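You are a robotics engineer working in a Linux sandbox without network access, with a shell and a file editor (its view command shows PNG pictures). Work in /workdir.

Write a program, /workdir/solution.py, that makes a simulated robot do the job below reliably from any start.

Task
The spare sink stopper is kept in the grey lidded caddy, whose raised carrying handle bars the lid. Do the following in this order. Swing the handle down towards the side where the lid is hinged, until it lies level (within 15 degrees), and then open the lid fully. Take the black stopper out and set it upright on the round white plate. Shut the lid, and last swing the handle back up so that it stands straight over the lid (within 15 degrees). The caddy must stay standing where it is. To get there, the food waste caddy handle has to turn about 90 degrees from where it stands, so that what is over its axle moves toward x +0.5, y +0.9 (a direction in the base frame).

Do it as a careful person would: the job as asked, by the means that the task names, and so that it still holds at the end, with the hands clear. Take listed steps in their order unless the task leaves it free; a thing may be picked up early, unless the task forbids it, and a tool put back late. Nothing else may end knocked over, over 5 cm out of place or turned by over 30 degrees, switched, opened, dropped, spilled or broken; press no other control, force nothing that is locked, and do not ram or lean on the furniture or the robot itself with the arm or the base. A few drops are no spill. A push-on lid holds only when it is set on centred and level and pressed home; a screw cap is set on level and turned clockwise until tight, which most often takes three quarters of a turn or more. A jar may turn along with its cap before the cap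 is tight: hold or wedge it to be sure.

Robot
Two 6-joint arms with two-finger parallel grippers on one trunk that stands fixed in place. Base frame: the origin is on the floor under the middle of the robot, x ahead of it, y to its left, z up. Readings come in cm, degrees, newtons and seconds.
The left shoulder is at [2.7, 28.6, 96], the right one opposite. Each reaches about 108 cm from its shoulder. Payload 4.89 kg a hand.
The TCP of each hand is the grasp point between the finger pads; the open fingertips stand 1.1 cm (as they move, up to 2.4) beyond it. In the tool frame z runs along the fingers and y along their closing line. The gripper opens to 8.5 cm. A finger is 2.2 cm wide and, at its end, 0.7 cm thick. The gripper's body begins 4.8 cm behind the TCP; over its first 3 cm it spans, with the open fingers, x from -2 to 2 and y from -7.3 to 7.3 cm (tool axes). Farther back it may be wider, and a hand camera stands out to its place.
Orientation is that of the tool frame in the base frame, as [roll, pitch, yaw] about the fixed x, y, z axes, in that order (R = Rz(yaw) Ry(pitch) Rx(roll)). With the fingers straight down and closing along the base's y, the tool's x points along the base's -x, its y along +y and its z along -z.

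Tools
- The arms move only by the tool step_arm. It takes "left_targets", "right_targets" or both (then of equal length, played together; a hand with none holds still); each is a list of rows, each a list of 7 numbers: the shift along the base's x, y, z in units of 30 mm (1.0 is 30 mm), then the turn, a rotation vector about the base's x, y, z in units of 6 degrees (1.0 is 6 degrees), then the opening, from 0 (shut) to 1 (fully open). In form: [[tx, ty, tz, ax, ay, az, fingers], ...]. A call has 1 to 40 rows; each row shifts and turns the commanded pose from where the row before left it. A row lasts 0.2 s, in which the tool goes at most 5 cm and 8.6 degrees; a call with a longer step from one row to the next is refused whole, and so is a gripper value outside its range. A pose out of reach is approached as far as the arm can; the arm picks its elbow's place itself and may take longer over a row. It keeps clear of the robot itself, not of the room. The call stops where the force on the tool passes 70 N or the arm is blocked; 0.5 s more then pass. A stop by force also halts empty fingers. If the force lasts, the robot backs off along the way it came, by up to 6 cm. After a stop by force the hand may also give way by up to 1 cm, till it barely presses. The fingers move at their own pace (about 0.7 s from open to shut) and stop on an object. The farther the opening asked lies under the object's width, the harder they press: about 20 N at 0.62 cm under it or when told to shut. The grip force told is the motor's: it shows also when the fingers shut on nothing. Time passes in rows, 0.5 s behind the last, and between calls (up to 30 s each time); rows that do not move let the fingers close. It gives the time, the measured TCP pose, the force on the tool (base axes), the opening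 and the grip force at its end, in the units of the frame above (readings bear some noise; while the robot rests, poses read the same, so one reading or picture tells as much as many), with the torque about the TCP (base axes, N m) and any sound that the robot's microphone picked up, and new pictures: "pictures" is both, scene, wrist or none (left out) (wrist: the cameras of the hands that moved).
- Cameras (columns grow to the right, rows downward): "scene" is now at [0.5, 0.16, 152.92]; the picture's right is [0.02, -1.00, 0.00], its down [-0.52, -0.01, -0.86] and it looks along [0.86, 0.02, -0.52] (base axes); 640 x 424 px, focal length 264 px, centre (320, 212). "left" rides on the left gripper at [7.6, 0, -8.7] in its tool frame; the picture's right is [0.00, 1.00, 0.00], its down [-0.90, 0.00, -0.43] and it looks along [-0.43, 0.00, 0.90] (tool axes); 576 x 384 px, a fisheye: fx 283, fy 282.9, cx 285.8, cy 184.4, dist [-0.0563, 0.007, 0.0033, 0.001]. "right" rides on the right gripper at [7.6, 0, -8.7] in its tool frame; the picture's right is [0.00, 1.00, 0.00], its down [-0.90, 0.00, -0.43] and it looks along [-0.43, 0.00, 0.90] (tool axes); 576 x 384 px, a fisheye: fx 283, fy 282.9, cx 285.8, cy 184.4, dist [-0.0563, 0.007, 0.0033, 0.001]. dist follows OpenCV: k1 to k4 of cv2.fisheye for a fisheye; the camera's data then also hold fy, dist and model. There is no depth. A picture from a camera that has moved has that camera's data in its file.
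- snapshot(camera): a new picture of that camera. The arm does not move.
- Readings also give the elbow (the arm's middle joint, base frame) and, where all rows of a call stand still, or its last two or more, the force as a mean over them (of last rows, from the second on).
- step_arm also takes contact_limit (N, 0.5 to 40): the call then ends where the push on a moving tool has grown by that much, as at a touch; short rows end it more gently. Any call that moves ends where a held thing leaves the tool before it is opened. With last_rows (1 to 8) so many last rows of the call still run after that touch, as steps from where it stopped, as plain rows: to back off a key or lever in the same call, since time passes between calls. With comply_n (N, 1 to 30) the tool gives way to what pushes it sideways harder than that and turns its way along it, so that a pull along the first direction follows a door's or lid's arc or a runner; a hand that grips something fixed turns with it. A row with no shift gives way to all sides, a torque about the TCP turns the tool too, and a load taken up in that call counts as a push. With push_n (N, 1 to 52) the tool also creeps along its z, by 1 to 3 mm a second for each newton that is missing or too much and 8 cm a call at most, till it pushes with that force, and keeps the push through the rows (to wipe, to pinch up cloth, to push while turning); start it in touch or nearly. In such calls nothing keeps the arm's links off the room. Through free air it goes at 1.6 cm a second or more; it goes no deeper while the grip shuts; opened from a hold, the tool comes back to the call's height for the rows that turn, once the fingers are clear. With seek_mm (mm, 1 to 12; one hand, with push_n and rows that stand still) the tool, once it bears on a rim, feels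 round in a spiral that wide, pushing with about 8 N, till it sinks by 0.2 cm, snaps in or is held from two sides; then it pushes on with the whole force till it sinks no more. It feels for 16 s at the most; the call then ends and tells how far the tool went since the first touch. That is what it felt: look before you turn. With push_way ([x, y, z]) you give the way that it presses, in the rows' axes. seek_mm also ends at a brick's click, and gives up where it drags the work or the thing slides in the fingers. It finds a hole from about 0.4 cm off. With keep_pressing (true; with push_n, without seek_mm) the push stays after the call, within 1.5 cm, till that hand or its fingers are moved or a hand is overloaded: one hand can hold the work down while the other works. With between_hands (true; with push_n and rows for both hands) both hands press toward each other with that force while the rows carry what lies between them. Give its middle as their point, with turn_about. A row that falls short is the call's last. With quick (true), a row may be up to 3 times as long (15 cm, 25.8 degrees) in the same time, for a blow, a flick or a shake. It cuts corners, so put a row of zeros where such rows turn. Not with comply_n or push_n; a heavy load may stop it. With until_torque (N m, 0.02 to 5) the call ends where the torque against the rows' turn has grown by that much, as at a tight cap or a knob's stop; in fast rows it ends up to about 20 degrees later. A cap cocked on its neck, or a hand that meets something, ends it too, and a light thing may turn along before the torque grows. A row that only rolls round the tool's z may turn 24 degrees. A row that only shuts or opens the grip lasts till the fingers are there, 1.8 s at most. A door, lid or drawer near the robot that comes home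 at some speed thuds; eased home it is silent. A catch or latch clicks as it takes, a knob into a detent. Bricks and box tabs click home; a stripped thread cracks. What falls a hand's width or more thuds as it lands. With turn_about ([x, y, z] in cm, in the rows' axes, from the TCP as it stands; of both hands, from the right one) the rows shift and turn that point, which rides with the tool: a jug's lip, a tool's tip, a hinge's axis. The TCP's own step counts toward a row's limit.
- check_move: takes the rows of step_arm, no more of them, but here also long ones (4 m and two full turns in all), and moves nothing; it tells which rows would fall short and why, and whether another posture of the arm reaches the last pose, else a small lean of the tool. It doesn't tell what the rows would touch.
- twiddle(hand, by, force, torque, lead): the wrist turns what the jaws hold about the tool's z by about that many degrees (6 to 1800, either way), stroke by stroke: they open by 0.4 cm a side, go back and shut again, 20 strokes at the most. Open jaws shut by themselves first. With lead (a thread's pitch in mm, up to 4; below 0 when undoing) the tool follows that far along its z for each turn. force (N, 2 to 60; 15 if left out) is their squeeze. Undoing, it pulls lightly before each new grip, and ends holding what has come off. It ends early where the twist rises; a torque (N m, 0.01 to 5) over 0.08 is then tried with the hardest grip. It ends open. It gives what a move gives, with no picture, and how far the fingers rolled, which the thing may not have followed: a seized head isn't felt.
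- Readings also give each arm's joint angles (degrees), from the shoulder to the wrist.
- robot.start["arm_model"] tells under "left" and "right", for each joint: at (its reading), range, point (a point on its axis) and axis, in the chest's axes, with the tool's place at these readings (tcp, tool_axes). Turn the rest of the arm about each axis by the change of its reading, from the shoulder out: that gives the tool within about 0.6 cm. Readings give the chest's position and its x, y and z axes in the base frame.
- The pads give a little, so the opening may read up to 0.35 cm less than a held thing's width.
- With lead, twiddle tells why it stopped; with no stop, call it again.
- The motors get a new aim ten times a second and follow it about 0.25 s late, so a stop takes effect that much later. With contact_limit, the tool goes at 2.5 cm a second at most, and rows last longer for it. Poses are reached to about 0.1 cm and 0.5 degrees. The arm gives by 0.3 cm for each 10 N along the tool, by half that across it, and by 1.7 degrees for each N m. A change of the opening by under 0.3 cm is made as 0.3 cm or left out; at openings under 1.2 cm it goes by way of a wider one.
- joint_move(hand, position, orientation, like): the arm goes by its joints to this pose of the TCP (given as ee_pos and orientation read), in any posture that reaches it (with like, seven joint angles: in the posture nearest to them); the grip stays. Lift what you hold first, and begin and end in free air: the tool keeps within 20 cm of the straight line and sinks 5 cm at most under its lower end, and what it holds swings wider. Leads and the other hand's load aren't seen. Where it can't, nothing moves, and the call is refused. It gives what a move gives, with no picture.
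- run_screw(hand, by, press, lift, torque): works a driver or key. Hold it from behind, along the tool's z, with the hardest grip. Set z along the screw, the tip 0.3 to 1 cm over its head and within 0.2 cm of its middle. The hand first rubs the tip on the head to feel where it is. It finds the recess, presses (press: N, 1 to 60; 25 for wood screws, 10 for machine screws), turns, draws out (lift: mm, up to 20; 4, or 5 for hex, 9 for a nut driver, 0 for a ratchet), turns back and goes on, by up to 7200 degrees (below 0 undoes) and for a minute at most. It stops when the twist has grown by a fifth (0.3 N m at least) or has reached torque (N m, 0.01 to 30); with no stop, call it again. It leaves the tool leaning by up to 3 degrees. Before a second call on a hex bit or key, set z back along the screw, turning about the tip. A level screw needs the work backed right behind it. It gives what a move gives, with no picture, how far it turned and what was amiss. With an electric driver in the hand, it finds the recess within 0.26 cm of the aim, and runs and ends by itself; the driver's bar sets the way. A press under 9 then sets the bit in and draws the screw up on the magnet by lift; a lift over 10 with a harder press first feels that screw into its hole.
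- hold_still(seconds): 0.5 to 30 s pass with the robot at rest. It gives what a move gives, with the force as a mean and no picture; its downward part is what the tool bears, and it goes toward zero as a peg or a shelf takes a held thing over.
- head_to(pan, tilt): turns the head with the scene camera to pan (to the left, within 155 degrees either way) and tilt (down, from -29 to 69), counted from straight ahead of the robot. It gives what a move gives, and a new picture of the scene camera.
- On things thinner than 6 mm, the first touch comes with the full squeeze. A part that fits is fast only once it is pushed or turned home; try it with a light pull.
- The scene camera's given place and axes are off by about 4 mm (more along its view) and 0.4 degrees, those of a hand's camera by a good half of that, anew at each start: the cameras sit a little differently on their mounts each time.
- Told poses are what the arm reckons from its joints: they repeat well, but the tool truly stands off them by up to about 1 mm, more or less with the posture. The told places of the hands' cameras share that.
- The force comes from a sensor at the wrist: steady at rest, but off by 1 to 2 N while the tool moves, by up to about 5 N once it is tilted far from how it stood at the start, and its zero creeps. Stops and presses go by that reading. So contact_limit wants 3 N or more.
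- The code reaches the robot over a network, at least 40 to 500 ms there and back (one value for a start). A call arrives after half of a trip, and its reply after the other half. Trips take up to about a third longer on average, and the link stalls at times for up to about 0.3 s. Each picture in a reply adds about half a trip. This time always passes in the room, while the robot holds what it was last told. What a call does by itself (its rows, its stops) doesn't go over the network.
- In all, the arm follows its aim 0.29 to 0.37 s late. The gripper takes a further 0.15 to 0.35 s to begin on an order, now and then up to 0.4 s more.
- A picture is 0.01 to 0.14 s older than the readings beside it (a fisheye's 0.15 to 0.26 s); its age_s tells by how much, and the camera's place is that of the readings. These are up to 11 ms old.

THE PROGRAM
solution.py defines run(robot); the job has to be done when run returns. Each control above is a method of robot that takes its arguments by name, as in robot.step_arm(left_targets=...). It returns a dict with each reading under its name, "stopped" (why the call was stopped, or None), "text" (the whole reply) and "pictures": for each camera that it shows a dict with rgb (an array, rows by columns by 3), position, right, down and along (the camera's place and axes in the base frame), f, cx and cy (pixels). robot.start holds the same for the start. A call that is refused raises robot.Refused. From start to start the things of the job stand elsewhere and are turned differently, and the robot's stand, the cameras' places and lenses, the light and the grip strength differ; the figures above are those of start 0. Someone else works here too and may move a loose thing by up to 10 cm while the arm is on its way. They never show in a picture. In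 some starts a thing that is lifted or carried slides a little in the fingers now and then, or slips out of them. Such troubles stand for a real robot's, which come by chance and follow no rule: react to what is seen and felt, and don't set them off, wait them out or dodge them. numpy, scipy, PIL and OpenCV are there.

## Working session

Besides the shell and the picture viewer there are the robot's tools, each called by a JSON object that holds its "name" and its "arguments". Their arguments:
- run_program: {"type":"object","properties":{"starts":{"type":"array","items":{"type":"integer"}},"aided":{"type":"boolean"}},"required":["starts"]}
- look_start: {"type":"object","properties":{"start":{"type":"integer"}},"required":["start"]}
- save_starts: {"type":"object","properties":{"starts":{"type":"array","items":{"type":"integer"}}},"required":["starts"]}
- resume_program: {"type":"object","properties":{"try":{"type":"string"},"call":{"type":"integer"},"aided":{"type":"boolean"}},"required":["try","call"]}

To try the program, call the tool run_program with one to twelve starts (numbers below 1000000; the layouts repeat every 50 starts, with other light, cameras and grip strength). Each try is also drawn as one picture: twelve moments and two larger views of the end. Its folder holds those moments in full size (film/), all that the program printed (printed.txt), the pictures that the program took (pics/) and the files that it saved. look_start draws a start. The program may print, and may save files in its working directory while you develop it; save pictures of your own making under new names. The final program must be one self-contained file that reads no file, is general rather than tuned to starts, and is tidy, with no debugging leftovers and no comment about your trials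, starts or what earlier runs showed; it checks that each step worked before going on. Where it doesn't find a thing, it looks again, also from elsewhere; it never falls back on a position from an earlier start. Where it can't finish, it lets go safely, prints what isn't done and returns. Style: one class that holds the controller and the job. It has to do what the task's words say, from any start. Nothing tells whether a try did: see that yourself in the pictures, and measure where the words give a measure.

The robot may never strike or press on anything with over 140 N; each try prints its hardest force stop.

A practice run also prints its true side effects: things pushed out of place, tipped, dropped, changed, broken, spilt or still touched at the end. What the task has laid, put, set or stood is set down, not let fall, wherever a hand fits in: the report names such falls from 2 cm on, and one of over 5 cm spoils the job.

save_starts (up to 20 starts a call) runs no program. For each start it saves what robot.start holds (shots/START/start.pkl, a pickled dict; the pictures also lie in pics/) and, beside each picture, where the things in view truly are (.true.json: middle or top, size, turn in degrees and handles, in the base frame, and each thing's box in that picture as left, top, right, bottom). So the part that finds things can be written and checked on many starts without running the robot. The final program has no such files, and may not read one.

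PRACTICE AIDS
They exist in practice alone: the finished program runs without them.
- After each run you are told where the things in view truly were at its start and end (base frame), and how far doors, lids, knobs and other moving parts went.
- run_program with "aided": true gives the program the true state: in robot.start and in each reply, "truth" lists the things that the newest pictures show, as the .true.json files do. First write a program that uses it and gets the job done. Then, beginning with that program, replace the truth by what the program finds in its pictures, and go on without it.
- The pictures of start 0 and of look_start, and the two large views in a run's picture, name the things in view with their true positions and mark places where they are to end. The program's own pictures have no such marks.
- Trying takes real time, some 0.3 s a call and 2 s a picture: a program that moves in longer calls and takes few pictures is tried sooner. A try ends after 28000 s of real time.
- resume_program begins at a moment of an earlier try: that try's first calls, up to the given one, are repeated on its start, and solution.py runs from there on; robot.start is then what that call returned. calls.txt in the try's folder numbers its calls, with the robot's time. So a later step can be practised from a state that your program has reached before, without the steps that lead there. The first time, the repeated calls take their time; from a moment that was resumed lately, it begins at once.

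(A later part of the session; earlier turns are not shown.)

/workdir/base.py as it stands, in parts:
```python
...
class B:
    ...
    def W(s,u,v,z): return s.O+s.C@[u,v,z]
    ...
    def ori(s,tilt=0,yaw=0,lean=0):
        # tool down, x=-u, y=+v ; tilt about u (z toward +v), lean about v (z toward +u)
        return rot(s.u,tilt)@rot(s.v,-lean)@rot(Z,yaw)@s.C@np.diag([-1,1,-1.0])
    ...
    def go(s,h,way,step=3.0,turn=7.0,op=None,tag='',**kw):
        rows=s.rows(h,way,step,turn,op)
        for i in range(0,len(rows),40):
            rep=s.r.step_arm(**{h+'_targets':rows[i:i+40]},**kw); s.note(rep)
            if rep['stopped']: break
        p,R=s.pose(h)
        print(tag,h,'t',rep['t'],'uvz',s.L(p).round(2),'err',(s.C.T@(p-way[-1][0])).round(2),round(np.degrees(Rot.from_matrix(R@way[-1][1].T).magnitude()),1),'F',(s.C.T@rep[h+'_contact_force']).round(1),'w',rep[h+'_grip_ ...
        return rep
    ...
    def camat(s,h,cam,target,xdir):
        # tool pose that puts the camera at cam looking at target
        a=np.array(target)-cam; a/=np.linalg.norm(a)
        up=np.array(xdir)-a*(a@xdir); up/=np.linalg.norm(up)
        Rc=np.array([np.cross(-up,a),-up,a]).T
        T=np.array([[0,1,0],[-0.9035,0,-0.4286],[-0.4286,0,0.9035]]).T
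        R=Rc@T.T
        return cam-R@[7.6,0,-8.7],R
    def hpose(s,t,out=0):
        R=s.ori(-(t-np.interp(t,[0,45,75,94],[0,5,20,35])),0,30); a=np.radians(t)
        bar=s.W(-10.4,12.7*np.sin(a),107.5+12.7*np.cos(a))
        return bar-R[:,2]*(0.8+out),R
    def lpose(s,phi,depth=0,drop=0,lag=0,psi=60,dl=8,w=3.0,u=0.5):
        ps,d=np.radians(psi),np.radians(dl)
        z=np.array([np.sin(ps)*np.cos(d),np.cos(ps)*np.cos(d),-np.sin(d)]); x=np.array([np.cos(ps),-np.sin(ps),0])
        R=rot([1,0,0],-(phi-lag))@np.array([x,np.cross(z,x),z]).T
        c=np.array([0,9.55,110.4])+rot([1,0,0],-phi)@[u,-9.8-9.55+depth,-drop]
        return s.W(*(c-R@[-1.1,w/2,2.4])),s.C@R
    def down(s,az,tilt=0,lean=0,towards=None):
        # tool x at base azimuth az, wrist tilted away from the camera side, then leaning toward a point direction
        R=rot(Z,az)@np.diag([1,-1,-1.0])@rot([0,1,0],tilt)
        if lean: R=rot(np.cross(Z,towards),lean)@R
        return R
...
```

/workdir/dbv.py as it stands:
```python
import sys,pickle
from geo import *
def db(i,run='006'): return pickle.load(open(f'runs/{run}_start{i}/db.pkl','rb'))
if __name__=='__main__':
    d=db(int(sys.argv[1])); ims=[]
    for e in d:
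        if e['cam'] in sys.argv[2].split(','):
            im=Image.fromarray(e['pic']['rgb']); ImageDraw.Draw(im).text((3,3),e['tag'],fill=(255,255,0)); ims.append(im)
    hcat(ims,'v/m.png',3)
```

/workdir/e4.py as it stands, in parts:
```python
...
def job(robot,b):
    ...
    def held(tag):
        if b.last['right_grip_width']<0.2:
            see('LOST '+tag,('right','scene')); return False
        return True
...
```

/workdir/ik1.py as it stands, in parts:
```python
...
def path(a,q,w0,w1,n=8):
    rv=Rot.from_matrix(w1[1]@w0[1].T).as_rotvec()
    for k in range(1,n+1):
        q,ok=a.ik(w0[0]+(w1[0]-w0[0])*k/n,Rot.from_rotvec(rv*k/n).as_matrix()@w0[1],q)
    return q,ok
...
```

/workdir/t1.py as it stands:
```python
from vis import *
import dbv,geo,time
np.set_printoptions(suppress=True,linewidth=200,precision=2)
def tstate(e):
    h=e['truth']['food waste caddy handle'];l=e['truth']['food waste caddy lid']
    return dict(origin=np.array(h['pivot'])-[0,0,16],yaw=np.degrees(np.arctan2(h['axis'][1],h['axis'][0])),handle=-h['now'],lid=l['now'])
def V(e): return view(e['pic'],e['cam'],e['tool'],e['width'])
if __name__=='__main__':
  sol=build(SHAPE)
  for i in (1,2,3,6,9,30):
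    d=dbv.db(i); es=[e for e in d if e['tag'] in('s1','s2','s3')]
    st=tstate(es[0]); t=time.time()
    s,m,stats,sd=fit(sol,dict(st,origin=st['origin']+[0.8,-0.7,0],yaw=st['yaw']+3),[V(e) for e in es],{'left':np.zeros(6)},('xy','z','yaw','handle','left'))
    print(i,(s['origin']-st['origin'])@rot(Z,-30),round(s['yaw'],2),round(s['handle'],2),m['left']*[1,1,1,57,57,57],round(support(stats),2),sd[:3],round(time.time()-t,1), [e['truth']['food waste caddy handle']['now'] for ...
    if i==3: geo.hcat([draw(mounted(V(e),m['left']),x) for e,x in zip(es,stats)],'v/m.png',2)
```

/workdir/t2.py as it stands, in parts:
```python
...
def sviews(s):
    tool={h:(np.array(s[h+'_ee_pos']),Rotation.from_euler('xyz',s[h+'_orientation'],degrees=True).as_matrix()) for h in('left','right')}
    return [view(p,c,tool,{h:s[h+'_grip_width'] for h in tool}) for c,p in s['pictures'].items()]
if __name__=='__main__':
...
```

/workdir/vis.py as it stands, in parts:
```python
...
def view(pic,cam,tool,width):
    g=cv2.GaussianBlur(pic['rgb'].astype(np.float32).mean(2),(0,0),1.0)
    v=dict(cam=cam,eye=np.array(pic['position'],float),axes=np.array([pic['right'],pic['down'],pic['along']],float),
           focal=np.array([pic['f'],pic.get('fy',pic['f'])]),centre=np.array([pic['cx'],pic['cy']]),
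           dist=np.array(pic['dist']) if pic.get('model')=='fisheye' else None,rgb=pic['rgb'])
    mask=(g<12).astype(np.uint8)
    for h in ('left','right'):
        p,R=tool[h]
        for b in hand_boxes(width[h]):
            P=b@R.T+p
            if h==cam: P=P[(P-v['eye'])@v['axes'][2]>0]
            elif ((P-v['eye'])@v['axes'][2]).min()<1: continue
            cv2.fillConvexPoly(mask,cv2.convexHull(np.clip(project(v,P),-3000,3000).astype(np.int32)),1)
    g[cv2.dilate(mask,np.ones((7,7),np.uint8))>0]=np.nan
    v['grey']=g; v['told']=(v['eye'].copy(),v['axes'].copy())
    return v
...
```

```bash
cd /workdir && cat > job.py <<'EOF'
"""Moves the sink stopper from the lidded caddy to the plate and closes the caddy again.

The left hand swings the handle and the lid between loosely closed fingers; the right hand
carries the stopper by its fin. Lengths are in cm and angles in degrees. The caddy's frame has
its origin on the counter under the handle's axle, x along the axle, y towards the lid's hinge
and z up.
"""
from types import SimpleNamespace

import cv2
import numpy as np
from scipy.spatial import ConvexHull
from scipy.spatial.transform import Rotation

X, Y, Z = np.eye(3)
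TRIES = 4

# The robot.
HANDS = ("left", "right")
FULL_OPENING = 8.5
FINGERTIP = 2.4
RIGHT_SHOULDER = np.array([2.7, -28.6, 96.0])
CAMERA_PLACE = np.array([7.6, 0.0, -8.7])
CAMERA_AXES = np.array([[0, 1, 0], [-0.9035, 0, -0.4286], [-0.4286, 0, 0.9035]])
FINGERS_DOWN = np.diag([-1.0, 1.0, -1.0])
AZIMUTHS = range(-100, 6, 5)
EASY_AZIMUTH = -65

# The part of the counter that is searched, and the way that the handle has to swing.
COUNTER_MIDDLE = np.array([60.0, 0.0, 91.5])
COUNTER_HALF = (28, 50)
SWING = (0.5, 0.9)

# The caddy's estimate: its place, three angles, and how the left camera is off on its mount.
PLACE, YAW, HANDLE, LID, MOUNT = slice(0, 3), 3, 4, 5, slice(6, 12)
PIVOTS = {HANDLE: np.array([0, 0, 16.0]), LID: np.array([0, 9.55, 18.9])}
TRAVEL = {HANDLE: (-94, 94), LID: (0, 108)}
HANDLE_RADIUS = 12.7
RIM_HEIGHT = 18.9
CARRY_HEIGHT = 23.5

# Where a hand's camera stands and what it looks at, in the caddy's frame.
VIEWPOINTS = {
    "front": ((-10, -16, 43.5), (1, 2, 19.5)),
    "rear": ((-17, 11, 43.5), (2, -1, 19.5)),
    "side": ((-22, 4, 43.5), (0, 3, 17.5)),
    "top": ((-8, -11, 42.5), (1, 0, 19.5)),
    "wide": ((-32, -4, 42.5), (0, 4, 22.5)),
    "aside": ((8, -44, 40.5), (0, 0, 18.5)),
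}

# The least scores at which a thing counts as seen.
CADDY_FOUND, CADDY_FITS, PLATE_FOUND, STOPPER_FOUND, FIN_FOUND = 0.25, 0.6, 0.35, 0.48, 0.035


def turn(axis, angle):
    axis = np.asarray(axis, float)
    return Rotation.from_rotvec(axis / np.linalg.norm(axis) * np.radians(angle)).as_matrix()


def box(xs, ys, zs):
    return np.array([(x, y, z) for x in xs for y in ys for z in zs], float)


def directions(angles):
    angles = np.radians(angles)
    return np.stack([np.cos(angles), np.sin(angles), 0 * angles], -1)


def rounded(half_x, half_y, radius, *heights):
    """Corner points of a level rounded rectangle at each of the heights."""
    arc = radius * directions(np.linspace(0, 90, 6)) + [half_x - radius, half_y - radius, 0]
    return np.vstack([arc * [x, y, 0] + z * Z for x, y, z in box((1, -1), (1, -1), heights)])


def outside_rounded(points, half_x, half_y, radius):
    """Level distance of points outside a rounded rectangle; negative within it."""
    x, y = np.abs(points[:, 0]) - half_x + radius, np.abs(points[:, 1]) - half_y + radius
    return np.hypot(np.maximum(x, 0), np.maximum(y, 0)) + np.minimum(np.maximum(x, y), 0) - radius


def grid(half_x, half_y, step):
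    xs, ys = (np.arange(-round(h / step), round(h / step) + 1) * step for h in (half_x, half_y))
    return box(xs, ys, (0,))


def gap(a, b):
    return float(np.linalg.norm((a - b)[:2]))


class CaddyJob:
    """The arms' controller, the vision and the job. A step that goes wrong raises RuntimeError."""

    def __init__(self, robot):
        self.robot = robot
        self.reading = robot.start
        self.opening = dict.fromkeys(HANDS, FULL_OPENING)
        self.parts = self.caddy_parts()
        self.caddy = np.zeros(12)
        self.covariance = None
        self.plate = None
        self.stopper = None
        self.carry_tilt = None

    # ------------------------------------------------------------------ arms

    def pose(self, hand):
        axes = Rotation.from_euler("xyz", self.reading[hand + "_orientation"], degrees=True)
        return np.array(self.reading[hand + "_ee_pos"], float), axes.as_matrix()

    def fingertip(self, hand):
        place, axes = self.pose(hand)
        return place + FINGERTIP * axes[:, 2]

    def step(self, hand, poses, opening=None, pace=3.0, **options):
        """Leads the hand through the poses at up to `pace` cm a row; tells if it was stopped."""
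        if opening is not None:
            self.opening[hand] = opening
        rows = []
        place, axes = self.pose(hand)
        for next_place, next_axes in poses:
            shift = next_place - place
            twist = Rotation.from_matrix(next_axes @ axes.T).as_rotvec(degrees=True)
            count = int(max(np.linalg.norm(shift) / pace, np.linalg.norm(twist) / 7)) + 1
            row = np.r_[shift / count / 3, twist / count / 6, self.opening[hand] / FULL_OPENING]
            rows += [row.tolist()] * count
            place, axes = next_place, next_axes
        for first in range(0, len(rows), 40):
            targets = {hand + "_targets": rows[first:first + 40]}
            self.reading = self.robot.step_arm(**targets, **options)
            if self.reading["stopped"]:
                return True
        return False

    def move(self, hand, poses, opening=None, pace=3.0, **options):
        """Like step, but the hand has to arrive."""
        if self.step(hand, poses, opening, pace, **options):
            raise RuntimeError(f"the {hand} arm was stopped: {self.reading['stopped']}")
        if np.linalg.norm(self.pose(hand)[0] - poses[-1][0]) > 1.5:
            raise RuntimeError(f"the {hand} arm fell short")

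    def grip(self, hand, opening):
        self.opening[hand] = opening
        rows = [[0, 0, 0, 0, 0, 0, opening / FULL_OPENING]] * 5
        self.reading = self.robot.step_arm(**{hand + "_targets": rows})

    def rise(self, hand, height):
        """Lifts the hand straight up until it is `height` over the counter."""
        place, axes = self.pose(hand)
        if self.height(place) < height:
            self.move(hand, [(place + (height - self.height(place)) * Z, axes)])

    def holding(self):
        return self.opening["right"] == 0 and self.reading["right_grip_width"] > 0.2

    @staticmethod
    def hand_blocks(opening):
        """Convex blocks, in tool axes, that cover the gripper in a picture."""
        tip = np.interp(opening, [3, 5, 8.5], [FINGERTIP, 2.1, 1.1])
        inner = opening / 2 - 0.2
        palm = np.r_[box((-2, 2), (-3, 3), (-4.8,)), box((-4, 4), (-4.5, 4.5), (-8, -30))]
        pad = np.r_[box((-1.3, 1.3), (inner, inner + 1.2), (tip + 0.2,)),
                    box((-1.4, 1.4), (inner, inner + 2.0), (tip - 4,))]
        link = np.r_[box((-1.9, 1.9), (inner, inner + 3.4), (tip - 4,)),
                     box((-2.1, 2.1), (0.5, 7.3), (-7,))]
        return [palm, pad, link, pad * [1, -1, 1], link * [1, -1, 1]]

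    # ---------------------------------------------------------------- pictures

    def view(self, camera, picture):
        """A picture with its camera's data, grey and with the hands blanked out as NaN."""
        view = SimpleNamespace(
            eye=np.array(picture["position"], float),
            axes=np.array([picture["right"], picture["down"], picture["along"]], float),
            focal=np.array([picture["f"], picture.get("fy", picture["f"])]),
            centre=np.array([picture["cx"], picture["cy"]]),
            lens=picture["dist"] if picture.get("model") == "fisheye" else None,
            grey=cv2.GaussianBlur(np.asarray(picture["rgb"], np.float32).mean(2), (0, 0), 1.0))
        hidden = (view.grey < 12).astype(np.uint8)
        for hand in HANDS:
            place, axes = self.pose(hand)
            blocks = self.hand_blocks(self.reading[hand + "_grip_width"])
            if hand == "right" and self.holding():
                blocks.append(rounded(5, 4, 3.9, 2, 4))
            for block in blocks:
                points = block @ axes.T + place
                ahead = (points - view.eye) @ view.axes[2] > 1
                if ahead.all() or hand == camera and ahead.any():
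                    pixels = np.clip(self.project(view, points[ahead]), -3000, 3000)
                    cv2.fillConvexPoly(hidden, cv2.convexHull(pixels.astype(np.int32)), 1)
        view.grey[cv2.dilate(hidden, np.ones((7, 7), np.uint8)) > 0] = np.nan
        return view

    def look(self, camera):
        return self.view(camera, self.robot.snapshot(camera=camera)["pictures"][camera])

    def look_around(self):
        """Yields sets of views of the counter, with the head turned another way for each."""
        for pan in (0, -30, 30):
            self.reading = self.robot.head_to(pan=pan, tilt=38)
            yield [self.look(camera) for camera in ("scene", *HANDS)]

    @staticmethod
    def project(view, points):
        local = (points - view.eye) @ view.axes.T
        if view.lens is None:
            scale = 1 / np.maximum(local[..., 2], 1e-3)
        else:
            radius = np.hypot(local[..., 0], local[..., 1]) + 1e-9
            angle = np.arctan2(radius, local[..., 2])
            scale = angle * np.polyval([*view.lens[::-1], 1], angle ** 2) / radius
        return local[..., :2] * scale[..., None] * view.focal + view.centre

    def brightness(self, view, points):
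        pixels = np.clip(self.project(view, points), -9, 9999).astype(np.float32)
        grey = cv2.remap(view.grey, pixels.reshape(-1, *pixels.shape[-2:]), None, cv2.INTER_LINEAR,
                         borderMode=cv2.BORDER_CONSTANT, borderValue=np.nan)
        return grey.reshape(points.shape[:-1])

    def contrast(self, view, points, across, full):
        """How much brighter it gets across the points, as a share of `full` and capped at 1."""
        outer, inner = (self.brightness(view, points + side * across) for side in (1, -1))
        return np.clip(2 * (outer - inner) / (outer + inner) / full, -1, 1)

    @staticmethod
    def visible_mean(scores):
        """The mean over what is in view; it counts for less where much is hidden."""
        seen = np.isfinite(scores).sum(-1)
        return np.nansum(scores, -1) / np.maximum(seen, 0.6 * scores.shape[-1])

    # ------------------------------------------------------- the caddy's model

    @staticmethod
    def caddy_parts():
        """The caddy as convex solids. The walls hide things but their own outline is too faint."""
        def solid(points, joint=None, outlined=True):
            hull = ConvexHull(points)
            face, corner = np.nonzero(hull.neighbors > np.arange(len(hull.neighbors))[:, None])
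            ends = np.stack([hull.simplices[face, (corner + k) % 3] for k in (1, 2)], 1)
            return SimpleNamespace(
                joint=joint, outlined=outlined, middle=points.mean(0), planes=hull.equations,
                edges=points[ends], edge_faces=np.c_[face, hull.neighbors[face, corner]])

        axle = PIVOTS[HANDLE]
        leg = rounded(0.22, 0.7, 0.2, 0, 11.2) + axle
        bar = rounded(0.22, 0.7, 0.2, -10.4, 10.4)[:, ::-1] + axle + HANDLE_RADIUS * Z
        lid = np.r_[rounded(10.97, 9.66, 4, RIM_HEIGHT, 19.7), rounded(10.57, 9.26, 3.6, 20.1)]
        tab = rounded(3.55, 1, 0.4, RIM_HEIGHT, 19.55) - 9.35 * Y
        flange = rounded(10.85, 9.58, 4.1, 17.7, RIM_HEIGHT - 0.02)
        walls = np.r_[rounded(8.3, 7.2, 3.2, 0), rounded(10.4, 9, 3.6, 17.7)]
        return [solid(lid, LID), solid(tab, LID), solid(flange), solid(walls, outlined=False),
                solid(bar, HANDLE), solid(leg + 11.8 * X, HANDLE), solid(leg - 11.8 * X, HANDLE)]

    @staticmethod
    def frame(caddy, joint=None):
        """Origin and axes of the caddy's body, or of its handle or lid."""
        axes = turn(Z, caddy[YAW])
        if joint is None:
            return caddy[PLACE], axes
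        swing = turn(X, -caddy[joint])
        return caddy[PLACE] + axes @ (PIVOTS[joint] - swing @ PIVOTS[joint]), axes @ swing

    def in_base(self, place, axes=np.eye(3)):
        origin, caddy_axes = self.frame(self.caddy)
        return origin + caddy_axes @ place, caddy_axes @ axes

    def in_caddy(self, points):
        origin, axes = self.frame(self.caddy)
        return (np.atleast_2d(points) - origin) @ axes

    def height(self, point):
        return point[2] - self.caddy[PLACE][2]

    @staticmethod
    def silhouette(part, eye, spacing):
        """Points along a solid's outline as seen from `eye`, and their outward normals."""
        facing = (part.planes @ np.r_[eye, 1] > 0)[part.edge_faces]
        edges = part.edges[facing[:, 0] != facing[:, 1]]
        runs = edges[:, 1] - edges[:, 0]
        lengths = np.linalg.norm(runs, axis=1)
        reached = np.cumsum(lengths)
        marks = np.arange(spacing / 2, reached[-1], spacing)
        on = np.searchsorted(reached, marks)
        points = edges[on, 1] - runs[on] * ((reached[on] - marks) / lengths[on])[:, None]
        normals = np.cross(runs[on], points - eye)
        normals *= np.sign(np.sum(normals * (points - part.middle), 1))[:, None]
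        return points, normals / np.linalg.norm(normals, axis=1, keepdims=True)

    @staticmethod
    def entry(part, eye, points):
        """Where the sight lines enter a solid: 1 is at the points, infinity is a miss."""
        rate = (points - eye) @ part.planes[:, :3].T
        crossing = -(part.planes @ np.r_[eye, 1]) / np.where(np.abs(rate) < 1e-9, 1e-9, rate)
        enter = np.where(rate < 0, crossing, 0).max(1)
        leave = np.where(rate >= 0, crossing, np.inf).min(1)
        return np.where(enter < leave, enter, np.inf)

    def outline(self, caddy, eye, spacing=0.5):
        """The edges that should show darker on their inside: points, normals and their joints."""
        frames = [self.frame(caddy, part.joint) for part in self.parts]
        pieces = []
        for part, (origin, axes) in zip(self.parts, frames):
            if not part.outlined:
                continue
            points, normals = self.silhouette(part, (eye - origin) @ axes, spacing)
            points, normals = points @ axes.T + origin, normals @ axes.T
            shows = np.ones(len(points), bool)
            for other, (at, turned) in zip(self.parts, frames):
                if other is not part:
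                    met = self.entry(other, (eye - at) @ turned, (points + 0.03 * normals - at) @ turned)
                    paler = not other.outlined or part.joint == HANDLE != other.joint
                    shows &= met > 1 if paler else np.isinf(met)
            pieces.append((points[shows], normals[shows], np.full(shows.sum(), part.joint or YAW)))
        return [np.concatenate(column) for column in zip(*pieces)]

    # -------------------------------------------------------- finding the caddy

    @staticmethod
    def remounted(view, caddy):
        """The left camera's view, corrected for how the camera sits on its mount."""
        shift, twist = caddy[MOUNT].reshape(2, 3) @ view.axes
        axes = view.axes @ Rotation.from_rotvec(twist, degrees=True).as_matrix().T
        return SimpleNamespace(**{**vars(view), "eye": view.eye + shift, "axes": axes})

    def search_place(self, caddy, views, shifts, step, yaws):
        """The best of the shifted and turned caddies, and its score."""
        best, best_score = caddy, -np.inf
        for yaw in yaws:
            guess = caddy.copy()
            guess[YAW] += yaw
            scores = 0
            for view in views:
                points, normals, _ = self.outline(guess, view.eye, 1.5)
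                found = self.contrast(view, points + shifts[:, None], 0.65 * step * normals, 0.25)
                scores = scores + np.nan_to_num(np.maximum(found, -0.5)).mean(1) / len(views)
            if scores.max() > best_score:
                guess[PLACE] += shifts[scores.argmax()]
                best, best_score = guess, scores.max()
        return best, best_score

    def search_angle(self, caddy, view, joint):
        """The caddy with the handle or lid at the angle that the view bears out best."""
        def score(guess):
            points, normals, _ = self.outline(guess, view.eye, 1.0)
            return np.nansum(np.maximum(self.contrast(view, points, 0.3 * normals, 0.25), 0) - 0.25)

        low, high = TRAVEL[joint]
        guesses = np.tile(caddy, ((high - low) // 2 + 1, 1))
        guesses[:, joint] = range(low, high + 1, 2)
        return max(guesses, key=score)

    def edge_offsets(self, view, points, normals, reach):
        """For each point the way to the nearest clear edge in pixels, and that edge's strength."""
        pixel = np.linalg.norm(points - view.eye, axis=1) / view.focal[0]
        offsets = np.arange(-reach - 1.5, reach + 1.6, 0.5)
        grey = self.brightness(
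            view, points[:, None] + normals[:, None] * np.outer(pixel, offsets)[..., None])
        slope = grey[:, 4:] - grey[:, :-4]
        seen = np.isfinite(slope[:, slope.shape[1] // 2])
        strength = np.nan_to_num(2 * slope / (grey[:, 4:] + grey[:, :-4]))[:, 1:-1]
        slope, offsets = np.nan_to_num(slope), offsets[3:-3]
        before, here, after = slope[:, :-2], slope[:, 1:-1], slope[:, 2:]
        strength *= (here >= before) & (here > after)
        merit = np.minimum(strength, 0.15 + 0.2 * strength) * (1 - 0.5 * (offsets / reach) ** 2)
        peak = offsets + np.clip((before - after) / np.minimum(before - 2 * here + after, -1e-6), -1, 1) / 4
        best = np.arange(len(points)), merit.argmax(1)
        return peak[best], np.where(seen, strength[best], np.nan), pixel

    def fit(self, caddy, picture, covariance):
        """Draws the outline onto the picture's edges, as an iterated Kalman update.

        Gives the new estimate, its covariance, and the share of the outline that lies on edges.
        """
        prior = np.linalg.inv(covariance)
        for reach in (8, 8, 6, 6, 5, 4, 4, 3, 3, 3):
            view = self.remounted(picture, caddy)
            points, normals, joints = self.outline(caddy, view.eye)
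            offsets, strengths, pixel = self.edge_offsets(view, points, normals, reach)
            origin, axes = self.frame(caddy)

            def moment(about):
                return np.radians(np.cross(points - about, normals))

            swings = [(joints == joint) * (moment(origin + axes @ pivot) @ -axes[:, 0])
                      for joint, pivot in PIVOTS.items()]
            slopes = np.column_stack([normals, moment(origin) @ Z, *swings, -normals @ view.axes.T,
                                      -moment(view.eye) @ view.axes.T]) / pixel[:, None]
            weights = np.clip((np.nan_to_num(strengths) - 0.03) / 0.07, 0, 1) / 6
            weights /= (1 + (offsets / (0.3 * reach)) ** 2) ** 2
            information = prior + slopes.T @ (slopes * weights[:, None])
            pull = slopes.T @ (weights * offsets) + prior @ (self.caddy - caddy)
            caddy = caddy + np.linalg.solve(information, pull)
        matched = (np.abs(offsets) < 1.5) & (strengths > 0.04)
        return caddy, np.linalg.inv(information), matched.sum() / max(np.isfinite(strengths).sum(), 60)

    def track(self, joints=()):
        """Updates the estimate from the left camera; tells whether the caddy was recognised."""
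        picture = self.look("left")
        view = self.remounted(picture, self.caddy)
        for half, step, yaws in ((2.4, 0.4, range(-6, 7, 2)), (12, 0.8, range(-24, 25, 4))):
            guess, _ = self.search_place(self.caddy, [view], grid(half, half, step), step, yaws)
            for joint in joints:
                guess = self.search_angle(guess, view, joint)
            drift = np.array([0.04, 0.04, 0.04, 0.1, 0.2, 0.2] + [0] * 6)
            drift[list(joints)] = 50
            if joints or gap(guess, self.caddy) > 1:
                drift[[0, 1, YAW]] = 5, 5, 15
            caddy, covariance, share = self.fit(guess, picture, self.covariance + np.diag(drift ** 2))
            if share > CADDY_FITS:
                self.caddy, self.covariance = caddy, covariance
                return True
        return False

    def viewpoint(self, name):
        """The tool's pose that puts its camera at a viewpoint, with the fingers over the camera."""
        eye, target = np.array(VIEWPOINTS[name], float)
        along = (target - eye) / np.linalg.norm(target - eye)
        right = np.cross(Z, along) / np.linalg.norm(np.cross(Z, along))
        axes = np.c_[right, np.cross(along, right), along] @ CAMERA_AXES
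        return self.in_base(eye - axes @ CAMERA_PLACE, axes)

    def survey(self, first):
        """Measures the caddy, its handle and its lid; from other viewpoints too if need be."""
        for name in dict.fromkeys((first, "side", "wide", "top")):
            self.move("left", [self.viewpoint(name)], FULL_OPENING)
            if self.track((LID, HANDLE)):
                return
        raise RuntimeError("the caddy is not recognised")

    def find_caddy(self, views):
        """Searches the counter for the shut caddy; tells whether it was found."""
        guess = np.zeros(12)
        guess[PLACE] = COUNTER_MIDDLE
        guess[YAW] = np.degrees(np.arctan2(SWING[1], SWING[0])) - 90
        guess, _ = self.search_place(guess, views, grid(*COUNTER_HALF, 1.2), 1.2, range(-60, 61, 10))
        self.caddy, score = self.search_place(guess, views, grid(2, 2, 0.7), 0.7, range(-9, 10, 3))
        self.covariance = np.diag(np.array([2, 2, 0.5, 5, 5, 5] + [0.25] * 3 + [0.25] * 3) ** 2)
        return score > CADDY_FOUND

    # ------------------------------------------- finding the plate and the stopper

    def find_round(self, score, views, around, half, step, height, least):
        """The centre of the best round thing near a point, or None if it scores too little."""
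        centre = np.r_[around[:2], self.caddy[PLACE][2] + height]
        for shifts in (grid(*half, step), grid(step, step, step / 4)):
            centres = centre + shifts
            scores = np.mean([self.visible_mean(score(view, centres[:, None])) for view in views], 0)
            centre = centres[scores.argmax()]
        return centre if scores.max() > least else None

    def plate_score(self, view, centres):
        """A faint, clean edge all round the rim, with nothing busy inside."""
        out = directions(np.arange(0, 360, 7.5))
        along = np.cross(Z, out)
        edge = self.contrast(view, centres + 9.9 * out, -0.5 * out, 0.06)
        ragged = np.abs(self.contrast(view, centres + 9.9 * out, 0.5 * along, 0.12))
        busy = np.abs(self.contrast(view, centres + 7.4 * out, out + along, 0.4))
        return np.maximum(edge, -0.4 * edge) - ragged - np.nan_to_num(busy)

    def stopper_score(self, view, centres):
        """A dark ring, brighter both outside and on the dome within."""
        out = directions(np.arange(0, 360, 9))
        outer = self.contrast(view, centres + 4.6 * out, 0.35 * out, 0.15)
        inner = self.contrast(view, centres + 3.8 * out + 0.3 * Z, -0.35 * out, 0.15)
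        return (np.maximum(outer, -0.5) + np.maximum(inner, -0.5)) / 2

    def spot_plate(self, views, around, half=(13, 13)):
        """Updates the plate's place if it is seen; tells whether it was."""
        centre = self.find_round(self.plate_score, views, around, half, 0.8, 1.9, PLATE_FOUND)
        if centre is not None:
            self.plate = centre
        return centre is not None

    def spot_stopper(self, view, around, half):
        """Updates the stopper's place and its fin's direction if it is seen lying upright."""
        centre = self.find_round(self.stopper_score, [view], around, (half, half), 0.4, 0.8, STOPPER_FOUND)
        if centre is None:
            return False
        angles = np.arange(0, 180, 3)
        along = directions(angles)[:, None, None]
        marks = np.linspace(-1.2, 1.2, 25)
        patch = along * marks[::2, None, None] + np.cross(Z, along) * marks[:, None]
        grey = np.log(self.brightness(view, centre + 1.3 * Z + patch))
        ridge = np.median(2 * grey[..., 3:-3] - grey[..., 6:] - grey[..., :-6], axis=1)
        strength = np.nan_to_num(np.sqrt(np.mean(ridge ** 2, 1)))
        if strength.max() < FIN_FOUND:
            return False
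        self.stopper = SimpleNamespace(place=centre, fin=angles[strength.argmax()])
        return True

    # ---------------------------------------------------------- handle and lid

    def handle_pose(self, angle, back=0.0):
        """Fingers astride the near end of the crossbar, lagging so that they clear the lid."""
        lag = np.sign(angle) * np.interp(abs(angle), [0, 45, 75, 94], [0, 5, 20, 35])
        axes = turn(X, lag - angle) @ turn(Y, -30) @ FINGERS_DOWN
        bar = PIVOTS[HANDLE] + turn(X, -angle) @ [-10.4, 0, HANDLE_RADIUS]
        return self.in_base(bar - (0.8 + back) * axes[:, 2], axes)

    def lid_pose(self, angle, back=0.0):
        """The lower finger's corner under the tab, and farther in once the lid clears the rim."""
        axes = turn(X, max(angle - 12, 0) / 10 - angle) @ turn(Z, -60) @ turn(X, -98)
        axes = axes @ turn(Z, 0)
        depth = np.interp(angle, [4.5, 7], [0.1, 1.3]) - back
        corner = PIVOTS[LID] + turn(X, -angle) @ [0.5, depth - 19.35, 0]
        return self.in_base(corner - axes @ [-1.1, 1.5, FINGERTIP], axes)

    def line_up(self, path, opening):
        """Follows path() to its end, and again if the caddy then turns out to stand elsewhere."""
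        self.move("left", path(), opening)
        for _ in range(TRIES):
            before = self.caddy
            if not self.track():
                break
            if gap(before, self.caddy) < 1:
                return
            self.move("left", path(), opening)
        raise RuntimeError("the caddy is not where it was seen")

    def swing_handle(self, goal):
        start = np.clip(self.caddy[HANDLE], *TRAVEL[HANDLE])

        def opening(angle):
            return np.interp(abs(angle), [45, 75], [4.2, 3.0])

        def waiting(angle):
            place, axes = self.handle_pose(angle, 7)
            return [(place + 8 * abs(np.sin(np.radians(angle))) * Z, axes), (place, axes)]

        self.line_up(lambda: waiting(start), opening(start))
        self.move("left", [self.handle_pose(start)], contact_limit=10)
        self.grip("left", 2.2)
        self.move("left", [self.handle_pose(angle) for angle in np.linspace(start, goal, 20)])
        self.grip("left", opening(goal))
        self.move("left", waiting(goal + 2)[::-1], pace=1.5)
        self.rise("left", 30)

    def swing_lid(self, goal):
        """The lid rides on the lower finger, which comes and goes 2.5 degrees under it."""
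        start = np.clip(self.caddy[LID], *TRAVEL[LID]) - 2.5

        def waiting(angle):
            if angle > 45:
                return [self.lid_pose(angle, 6)]
            place, axes = self.lid_pose(angle, 5)
            return [(place + 5 * Z, axes), self.lid_pose(angle, 3)]

        arc = np.r_[np.arange(-2, 8, 0.5), np.arange(8, 104, 4), np.arange(104, 108, 1)]
        arc = arc[arc > start] if goal > start else arc[arc < start][::-1]
        self.line_up(lambda: waiting(start), 3.0)
        self.move("left", [self.lid_pose(start)], contact_limit=10)
        self.move("left", [self.lid_pose(angle) for angle in (*arc, goal - 2.5)], pace=1.6)
        self.move("left", waiting(goal - 2.5)[::-1], pace=1.5)

    # ------------------------------------------------------------- the stopper

    def down_pose(self, point, height, azimuth=EASY_AZIMUTH, tilt=8, roll=0):
        """The right fingertips over a point. High up the wrist leans back, to stay in reach."""
        tip = np.r_[point[:2], self.caddy[PLACE][2] + height]
        lean = np.interp(height, [10.5, 15.5, CARRY_HEIGHT], [0, 5, 14])
        axes = turn(Z, azimuth + 180) @ FINGERS_DOWN @ turn(Y, tilt) @ turn(X, roll)
        axes = turn(np.cross(Z, RIGHT_SHOULDER - tip), lean) @ axes
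        return tip - FINGERTIP * axes[:, 2], axes

    def within_caddy(self, point):
        return outside_rounded(self.in_caddy(point), 10, 9, 3.5)[0] < 0

    def room(self, point, *attitude):
        """How far the knuckles, the wrist and the camera stay from the caddy's walls at a point."""
        corners = np.r_[box((-1.9, 1.9), (-5.5, 5.5), (-4.5,)), box((-1.9, 1.9), (-6.8, 6.8), (-7,)),
                        box((-5.9,), (-3, 3), (-7.9, -12.3)), box((8.8,), (-1.8, 1.8), (-8,)),
                        box((10,), (-1.8, 1.8), (-10.5,))]
        place, axes = self.down_pose(point, 1.3, *attitude)
        corners = self.in_caddy(corners @ axes.T + place)
        if self.within_caddy(point):
            flare = corners[:, 2] / 17.7
            return -outside_rounded(corners, 8 + 2.2 * flare, 7 + 1.8 * flare, 3).max()
        return outside_rounded(corners, 12.5, 11, 4).min()

    def best_attitude(self, point, azimuth, tilts, rolls):
        """Azimuth, tilt and roll of the hand: clear of the caddy, and near the azimuth wished."""
        def cost(attitude):
            askew = (attitude[0] - azimuth + 90) % 180 - 90
            cramped = max(1.2 - self.room(point, *attitude), 0)
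            return 2 * cramped + (askew / 40) ** 2 + abs(attitude[1] - 6) / 30 + abs(attitude[2]) / 12

        return min(box(AZIMUTHS, tilts, rolls), key=cost)

    def find_stopper(self):
        """Looks where it was last known to be, then in the caddy, on the way, and on the plate."""
        caddy = self.caddy[PLACE]
        places = [caddy, (caddy + self.plate) / 2, self.plate, self.plate + 15 * X, self.plate - 15 * Y]
        if self.stopper is not None:
            places.insert(0, self.stopper.place)
        for place in places:
            self.rise("right", CARRY_HEIGHT + FINGERTIP)
            self.move("right", [self.down_pose(place, CARRY_HEIGHT)], 4.0)
            if self.spot_stopper(self.look("right"), place, 20):
                return
        raise RuntimeError("the stopper is not seen lying upright anywhere")

    def take_stopper(self):
        """Goes down in stages, looking each time, feels for the dome and pinches the fin."""
        self.find_stopper()
        height = CARRY_HEIGHT
        for lower in (15.5, 10.5, 10.5, 10.5):
            aim = self.stopper.place
            attitude = self.best_attitude(aim, self.stopper.fin, range(-4, 17, 2), range(-12, 13, 4))
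            way = [self.down_pose(aim, h, *attitude) for h in (height, lower)]
            self.move("right", way, 3.0, pace=2)
            height = lower
            if not self.spot_stopper(self.look("right"), aim, 11):
                raise RuntimeError("the stopper is no longer seen")
            if height < 11 and gap(aim, self.stopper.place) < 0.8:
                break
        aim = self.stopper.place
        self.move("right", [self.down_pose(aim, 3.5, *attitude)], contact_limit=6)
        self.step("right", [self.down_pose(aim, 0.4, *attitude)], pace=0.3, contact_limit=4)
        self.grip("right", 0)
        if not self.holding():
            raise RuntimeError("the fingers missed the stopper's fin")
        self.carry_tilt = attitude[1]
        heights = (10.5, 15.5, CARRY_HEIGHT) if self.within_caddy(aim) else (10.5,)
        self.carry([self.down_pose(aim, h, *attitude) for h in heights])

    def carry(self, poses):
        stopped = self.step("right", poses, pace=2)
        self.stopper.place = self.fingertip("right")
        if not self.holding():
            raise RuntimeError("the stopper slipped out of the fingers")
        if stopped:
            raise RuntimeError(f"the right arm was stopped: {self.reading['stopped']}")

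    def over_plate(self):
        """Brings the stopper low over the plate, wherever that is seen to be by then."""
        for _ in range(2 * TRIES):
            aim, tip, way = self.plate, self.fingertip("right"), []
            attitude = self.best_attitude(aim, EASY_AZIMUTH, (self.carry_tilt,), (0,))
            if self.within_caddy(tip):
                beside = tip + (aim - tip) * min(21 / gap(aim, tip), 1)
                way.append(self.down_pose(beside, CARRY_HEIGHT, *attitude))
            self.carry(way + [self.down_pose(aim, 10.5, *attitude)])
            if self.spot_plate([self.look("right")], aim):
                if gap(aim, self.plate) < 1.5:
                    return attitude
            else:
                self.carry([self.down_pose(aim, CARRY_HEIGHT, *attitude)])
                self.find_plate([self.look("right")])
        raise RuntimeError("the hand does not get over the plate")

    def find_plate(self, views):
        if not self.spot_plate(views, COUNTER_MIDDLE, COUNTER_HALF):
            if not any(self.spot_plate(more, COUNTER_MIDDLE, COUNTER_HALF) for more in self.look_around()):
                raise RuntimeError("the plate is not seen")

    def set_down(self):
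        """Lowers what the right hand holds until it bears on something, and lets go."""
        place, axes = self.pose("right")
        floor = place - self.height(self.fingertip("right")) * Z
        if not self.step("right", [(floor + 4.5 * Z, axes)], contact_limit=6):
            self.step("right", [(floor + 0.4 * Z, axes)], pace=0.3, contact_limit=4)
        self.grip("right", 2.5)
        self.stopper.place = self.fingertip("right")

    def fetch_stopper(self):
        self.move("left", [self.in_base([-29, 10, 40.5], turn(Z, 25) @ FINGERS_DOWN)])
        self.take_stopper()
        attitude = self.over_plate()
        self.carry([self.down_pose(self.plate, 8, *attitude)])
        self.set_down()

    # ----------------------------------------------------------------- checks

    def handle_at(self, angle):
        self.survey("side")
        return abs(self.caddy[HANDLE] - angle) < 8

    def lid_open(self):
        self.survey("wide")
        return self.caddy[LID] > TRAVEL[LID][1] - 3

    def lid_shut(self):
        self.survey("top")
        self.survey("side")
        return self.caddy[LID] < 2

    def stopper_on_plate(self):
        if self.stopper is None or self.within_caddy(self.stopper.place):
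            return False
        self.rise("right", 17)
        self.move("right", [self.down_pose(self.plate, 15.5)], FULL_OPENING)
        view = self.look("right")
        return (self.spot_plate([view], self.plate) and self.spot_stopper(view, self.plate, 12)
                and gap(self.stopper.place, self.plate) < 2.5)

    # ---------------------------------------------------------------- the job

    def park_right(self):
        self.rise("right", CARRY_HEIGHT + FINGERTIP)
        self.move("right", [self.viewpoint("aside")], FULL_OPENING)

    def locate(self):
        """Finds the caddy and the plate, and measures the caddy from close by."""
        views = [self.view(*item) for item in self.robot.start["pictures"].items()]
        if not self.find_caddy(views) and not any(map(self.find_caddy, self.look_around())):
            raise RuntimeError("the caddy is not seen")
        self.find_plate(views)
        self.park_right()
        self.survey("front")
        self.survey("rear")

    def lower_handle(self):
        self.swing_handle(90)

    def open_lid(self):
        self.survey("top" if self.caddy[LID] < 45 else "wide")
        self.swing_lid(TRAVEL[LID][1])

    def shut_lid(self):
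        self.park_right()
        self.survey("wide")
        self.swing_lid(0)

    def raise_handle(self):
        self.swing_handle(-2)

    def let_go(self):
        """Sets down what is held and draws both hands back from what they are near."""
        try:
            if self.holding():
                self.set_down()
            if self.opening["right"] == 0:
                self.grip("right", 2.5)
            self.rise("right", 13)
            if self.opening["left"] < FULL_OPENING:
                self.grip("left", max(self.opening["left"], 3.0))
                place, axes = self.pose("left")
                self.move("left", [(place - 6 * axes[:, 2], axes)], pace=1.5)
                self.rise("left", 33)
        except (RuntimeError, self.robot.Refused) as trouble:
            print("Could not draw back:", trouble)

    def achieve(self, action, check):
        """Tries a step until its check bears it out."""
        for _ in range(TRIES):
            try:
                action()
            except (RuntimeError, self.robot.Refused) as trouble:
                print("Setback:", trouble)
                self.let_go()
            if check():
                return
        raise RuntimeError(f"it did not work in {TRIES} tries")

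    def run(self):
        steps = [
            ("swing the handle down", self.lower_handle, lambda: self.handle_at(90)),
            ("open the lid", self.open_lid, self.lid_open),
            ("set the stopper on the plate", self.fetch_stopper, self.stopper_on_plate),
            ("shut the lid", self.shut_lid, self.lid_shut),
            ("swing the handle up", self.raise_handle, lambda: self.handle_at(0)),
        ]
        try:
            self.locate()
            while steps:
                self.achieve(*steps[0][1:])
                print("Done:", steps.pop(0)[0])
        except (RuntimeError, self.robot.Refused) as trouble:
            self.let_go()
            print(f"Giving up, as {trouble}. Not done:", "; ".join(step[0] for step in steps))


def run(robot):
    CaddyJob(robot).run()
EOF
cat > t8.py <<'EOF'
import job,dbv,time,numpy as np,ik1
from job import *
from t1 import tstate
np.set_printoptions(suppress=True,linewidth=200,precision=2)
b,st=ik1.mk(0)
class R: start=st; Refused=ValueError
j=CaddyJob(R); j.caddy[:4]=[*b.O[:2],91.5,-30]
for a,o in [(j.handle_pose(70,3),b.hpose(70,3)),(j.lid_pose(0),b.lpose(0,0.1)),(j.lid_pose(100),b.lpose(100,1.3,0,8.8)),(j.viewpoint('wide'),b.camat('left',b.W(-32,-4,134),b.W(0,4,114),-Z)),(j.down_pose(b.O,5),b.tip(b.W(0,0,96.5),b.down(-65,8))),(j.in_base([-29,10,40.5],turn(Z,25)@FINGERS_DOWN),(b.W(-29,10,132),b.ori(0,0,25)))]:
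    print(a[0]-o[0],Rotation.from_matrix(a[1].T@o[1]).as_rotvec(degrees=True))
print(Rotation.from_matrix(b.C.T@b.lpose(0)[1]).as_euler('ZXZ',degrees=True))
EOF
python t8.py
```

```text
[0. 0. 0.] [ 0. -0. -0.]
[0. 0. 0.] [0. 0. 0.]
[0. 0. 0.] [0. 0. 0.]
[0. 0. 0.] [ 0.  0. -0.]
[0. 0. 0.] [0. 0. 0.]
[0. 0. 0.] [  5.45 -24.6   24.6 ]
[120.  98. 180.]
```

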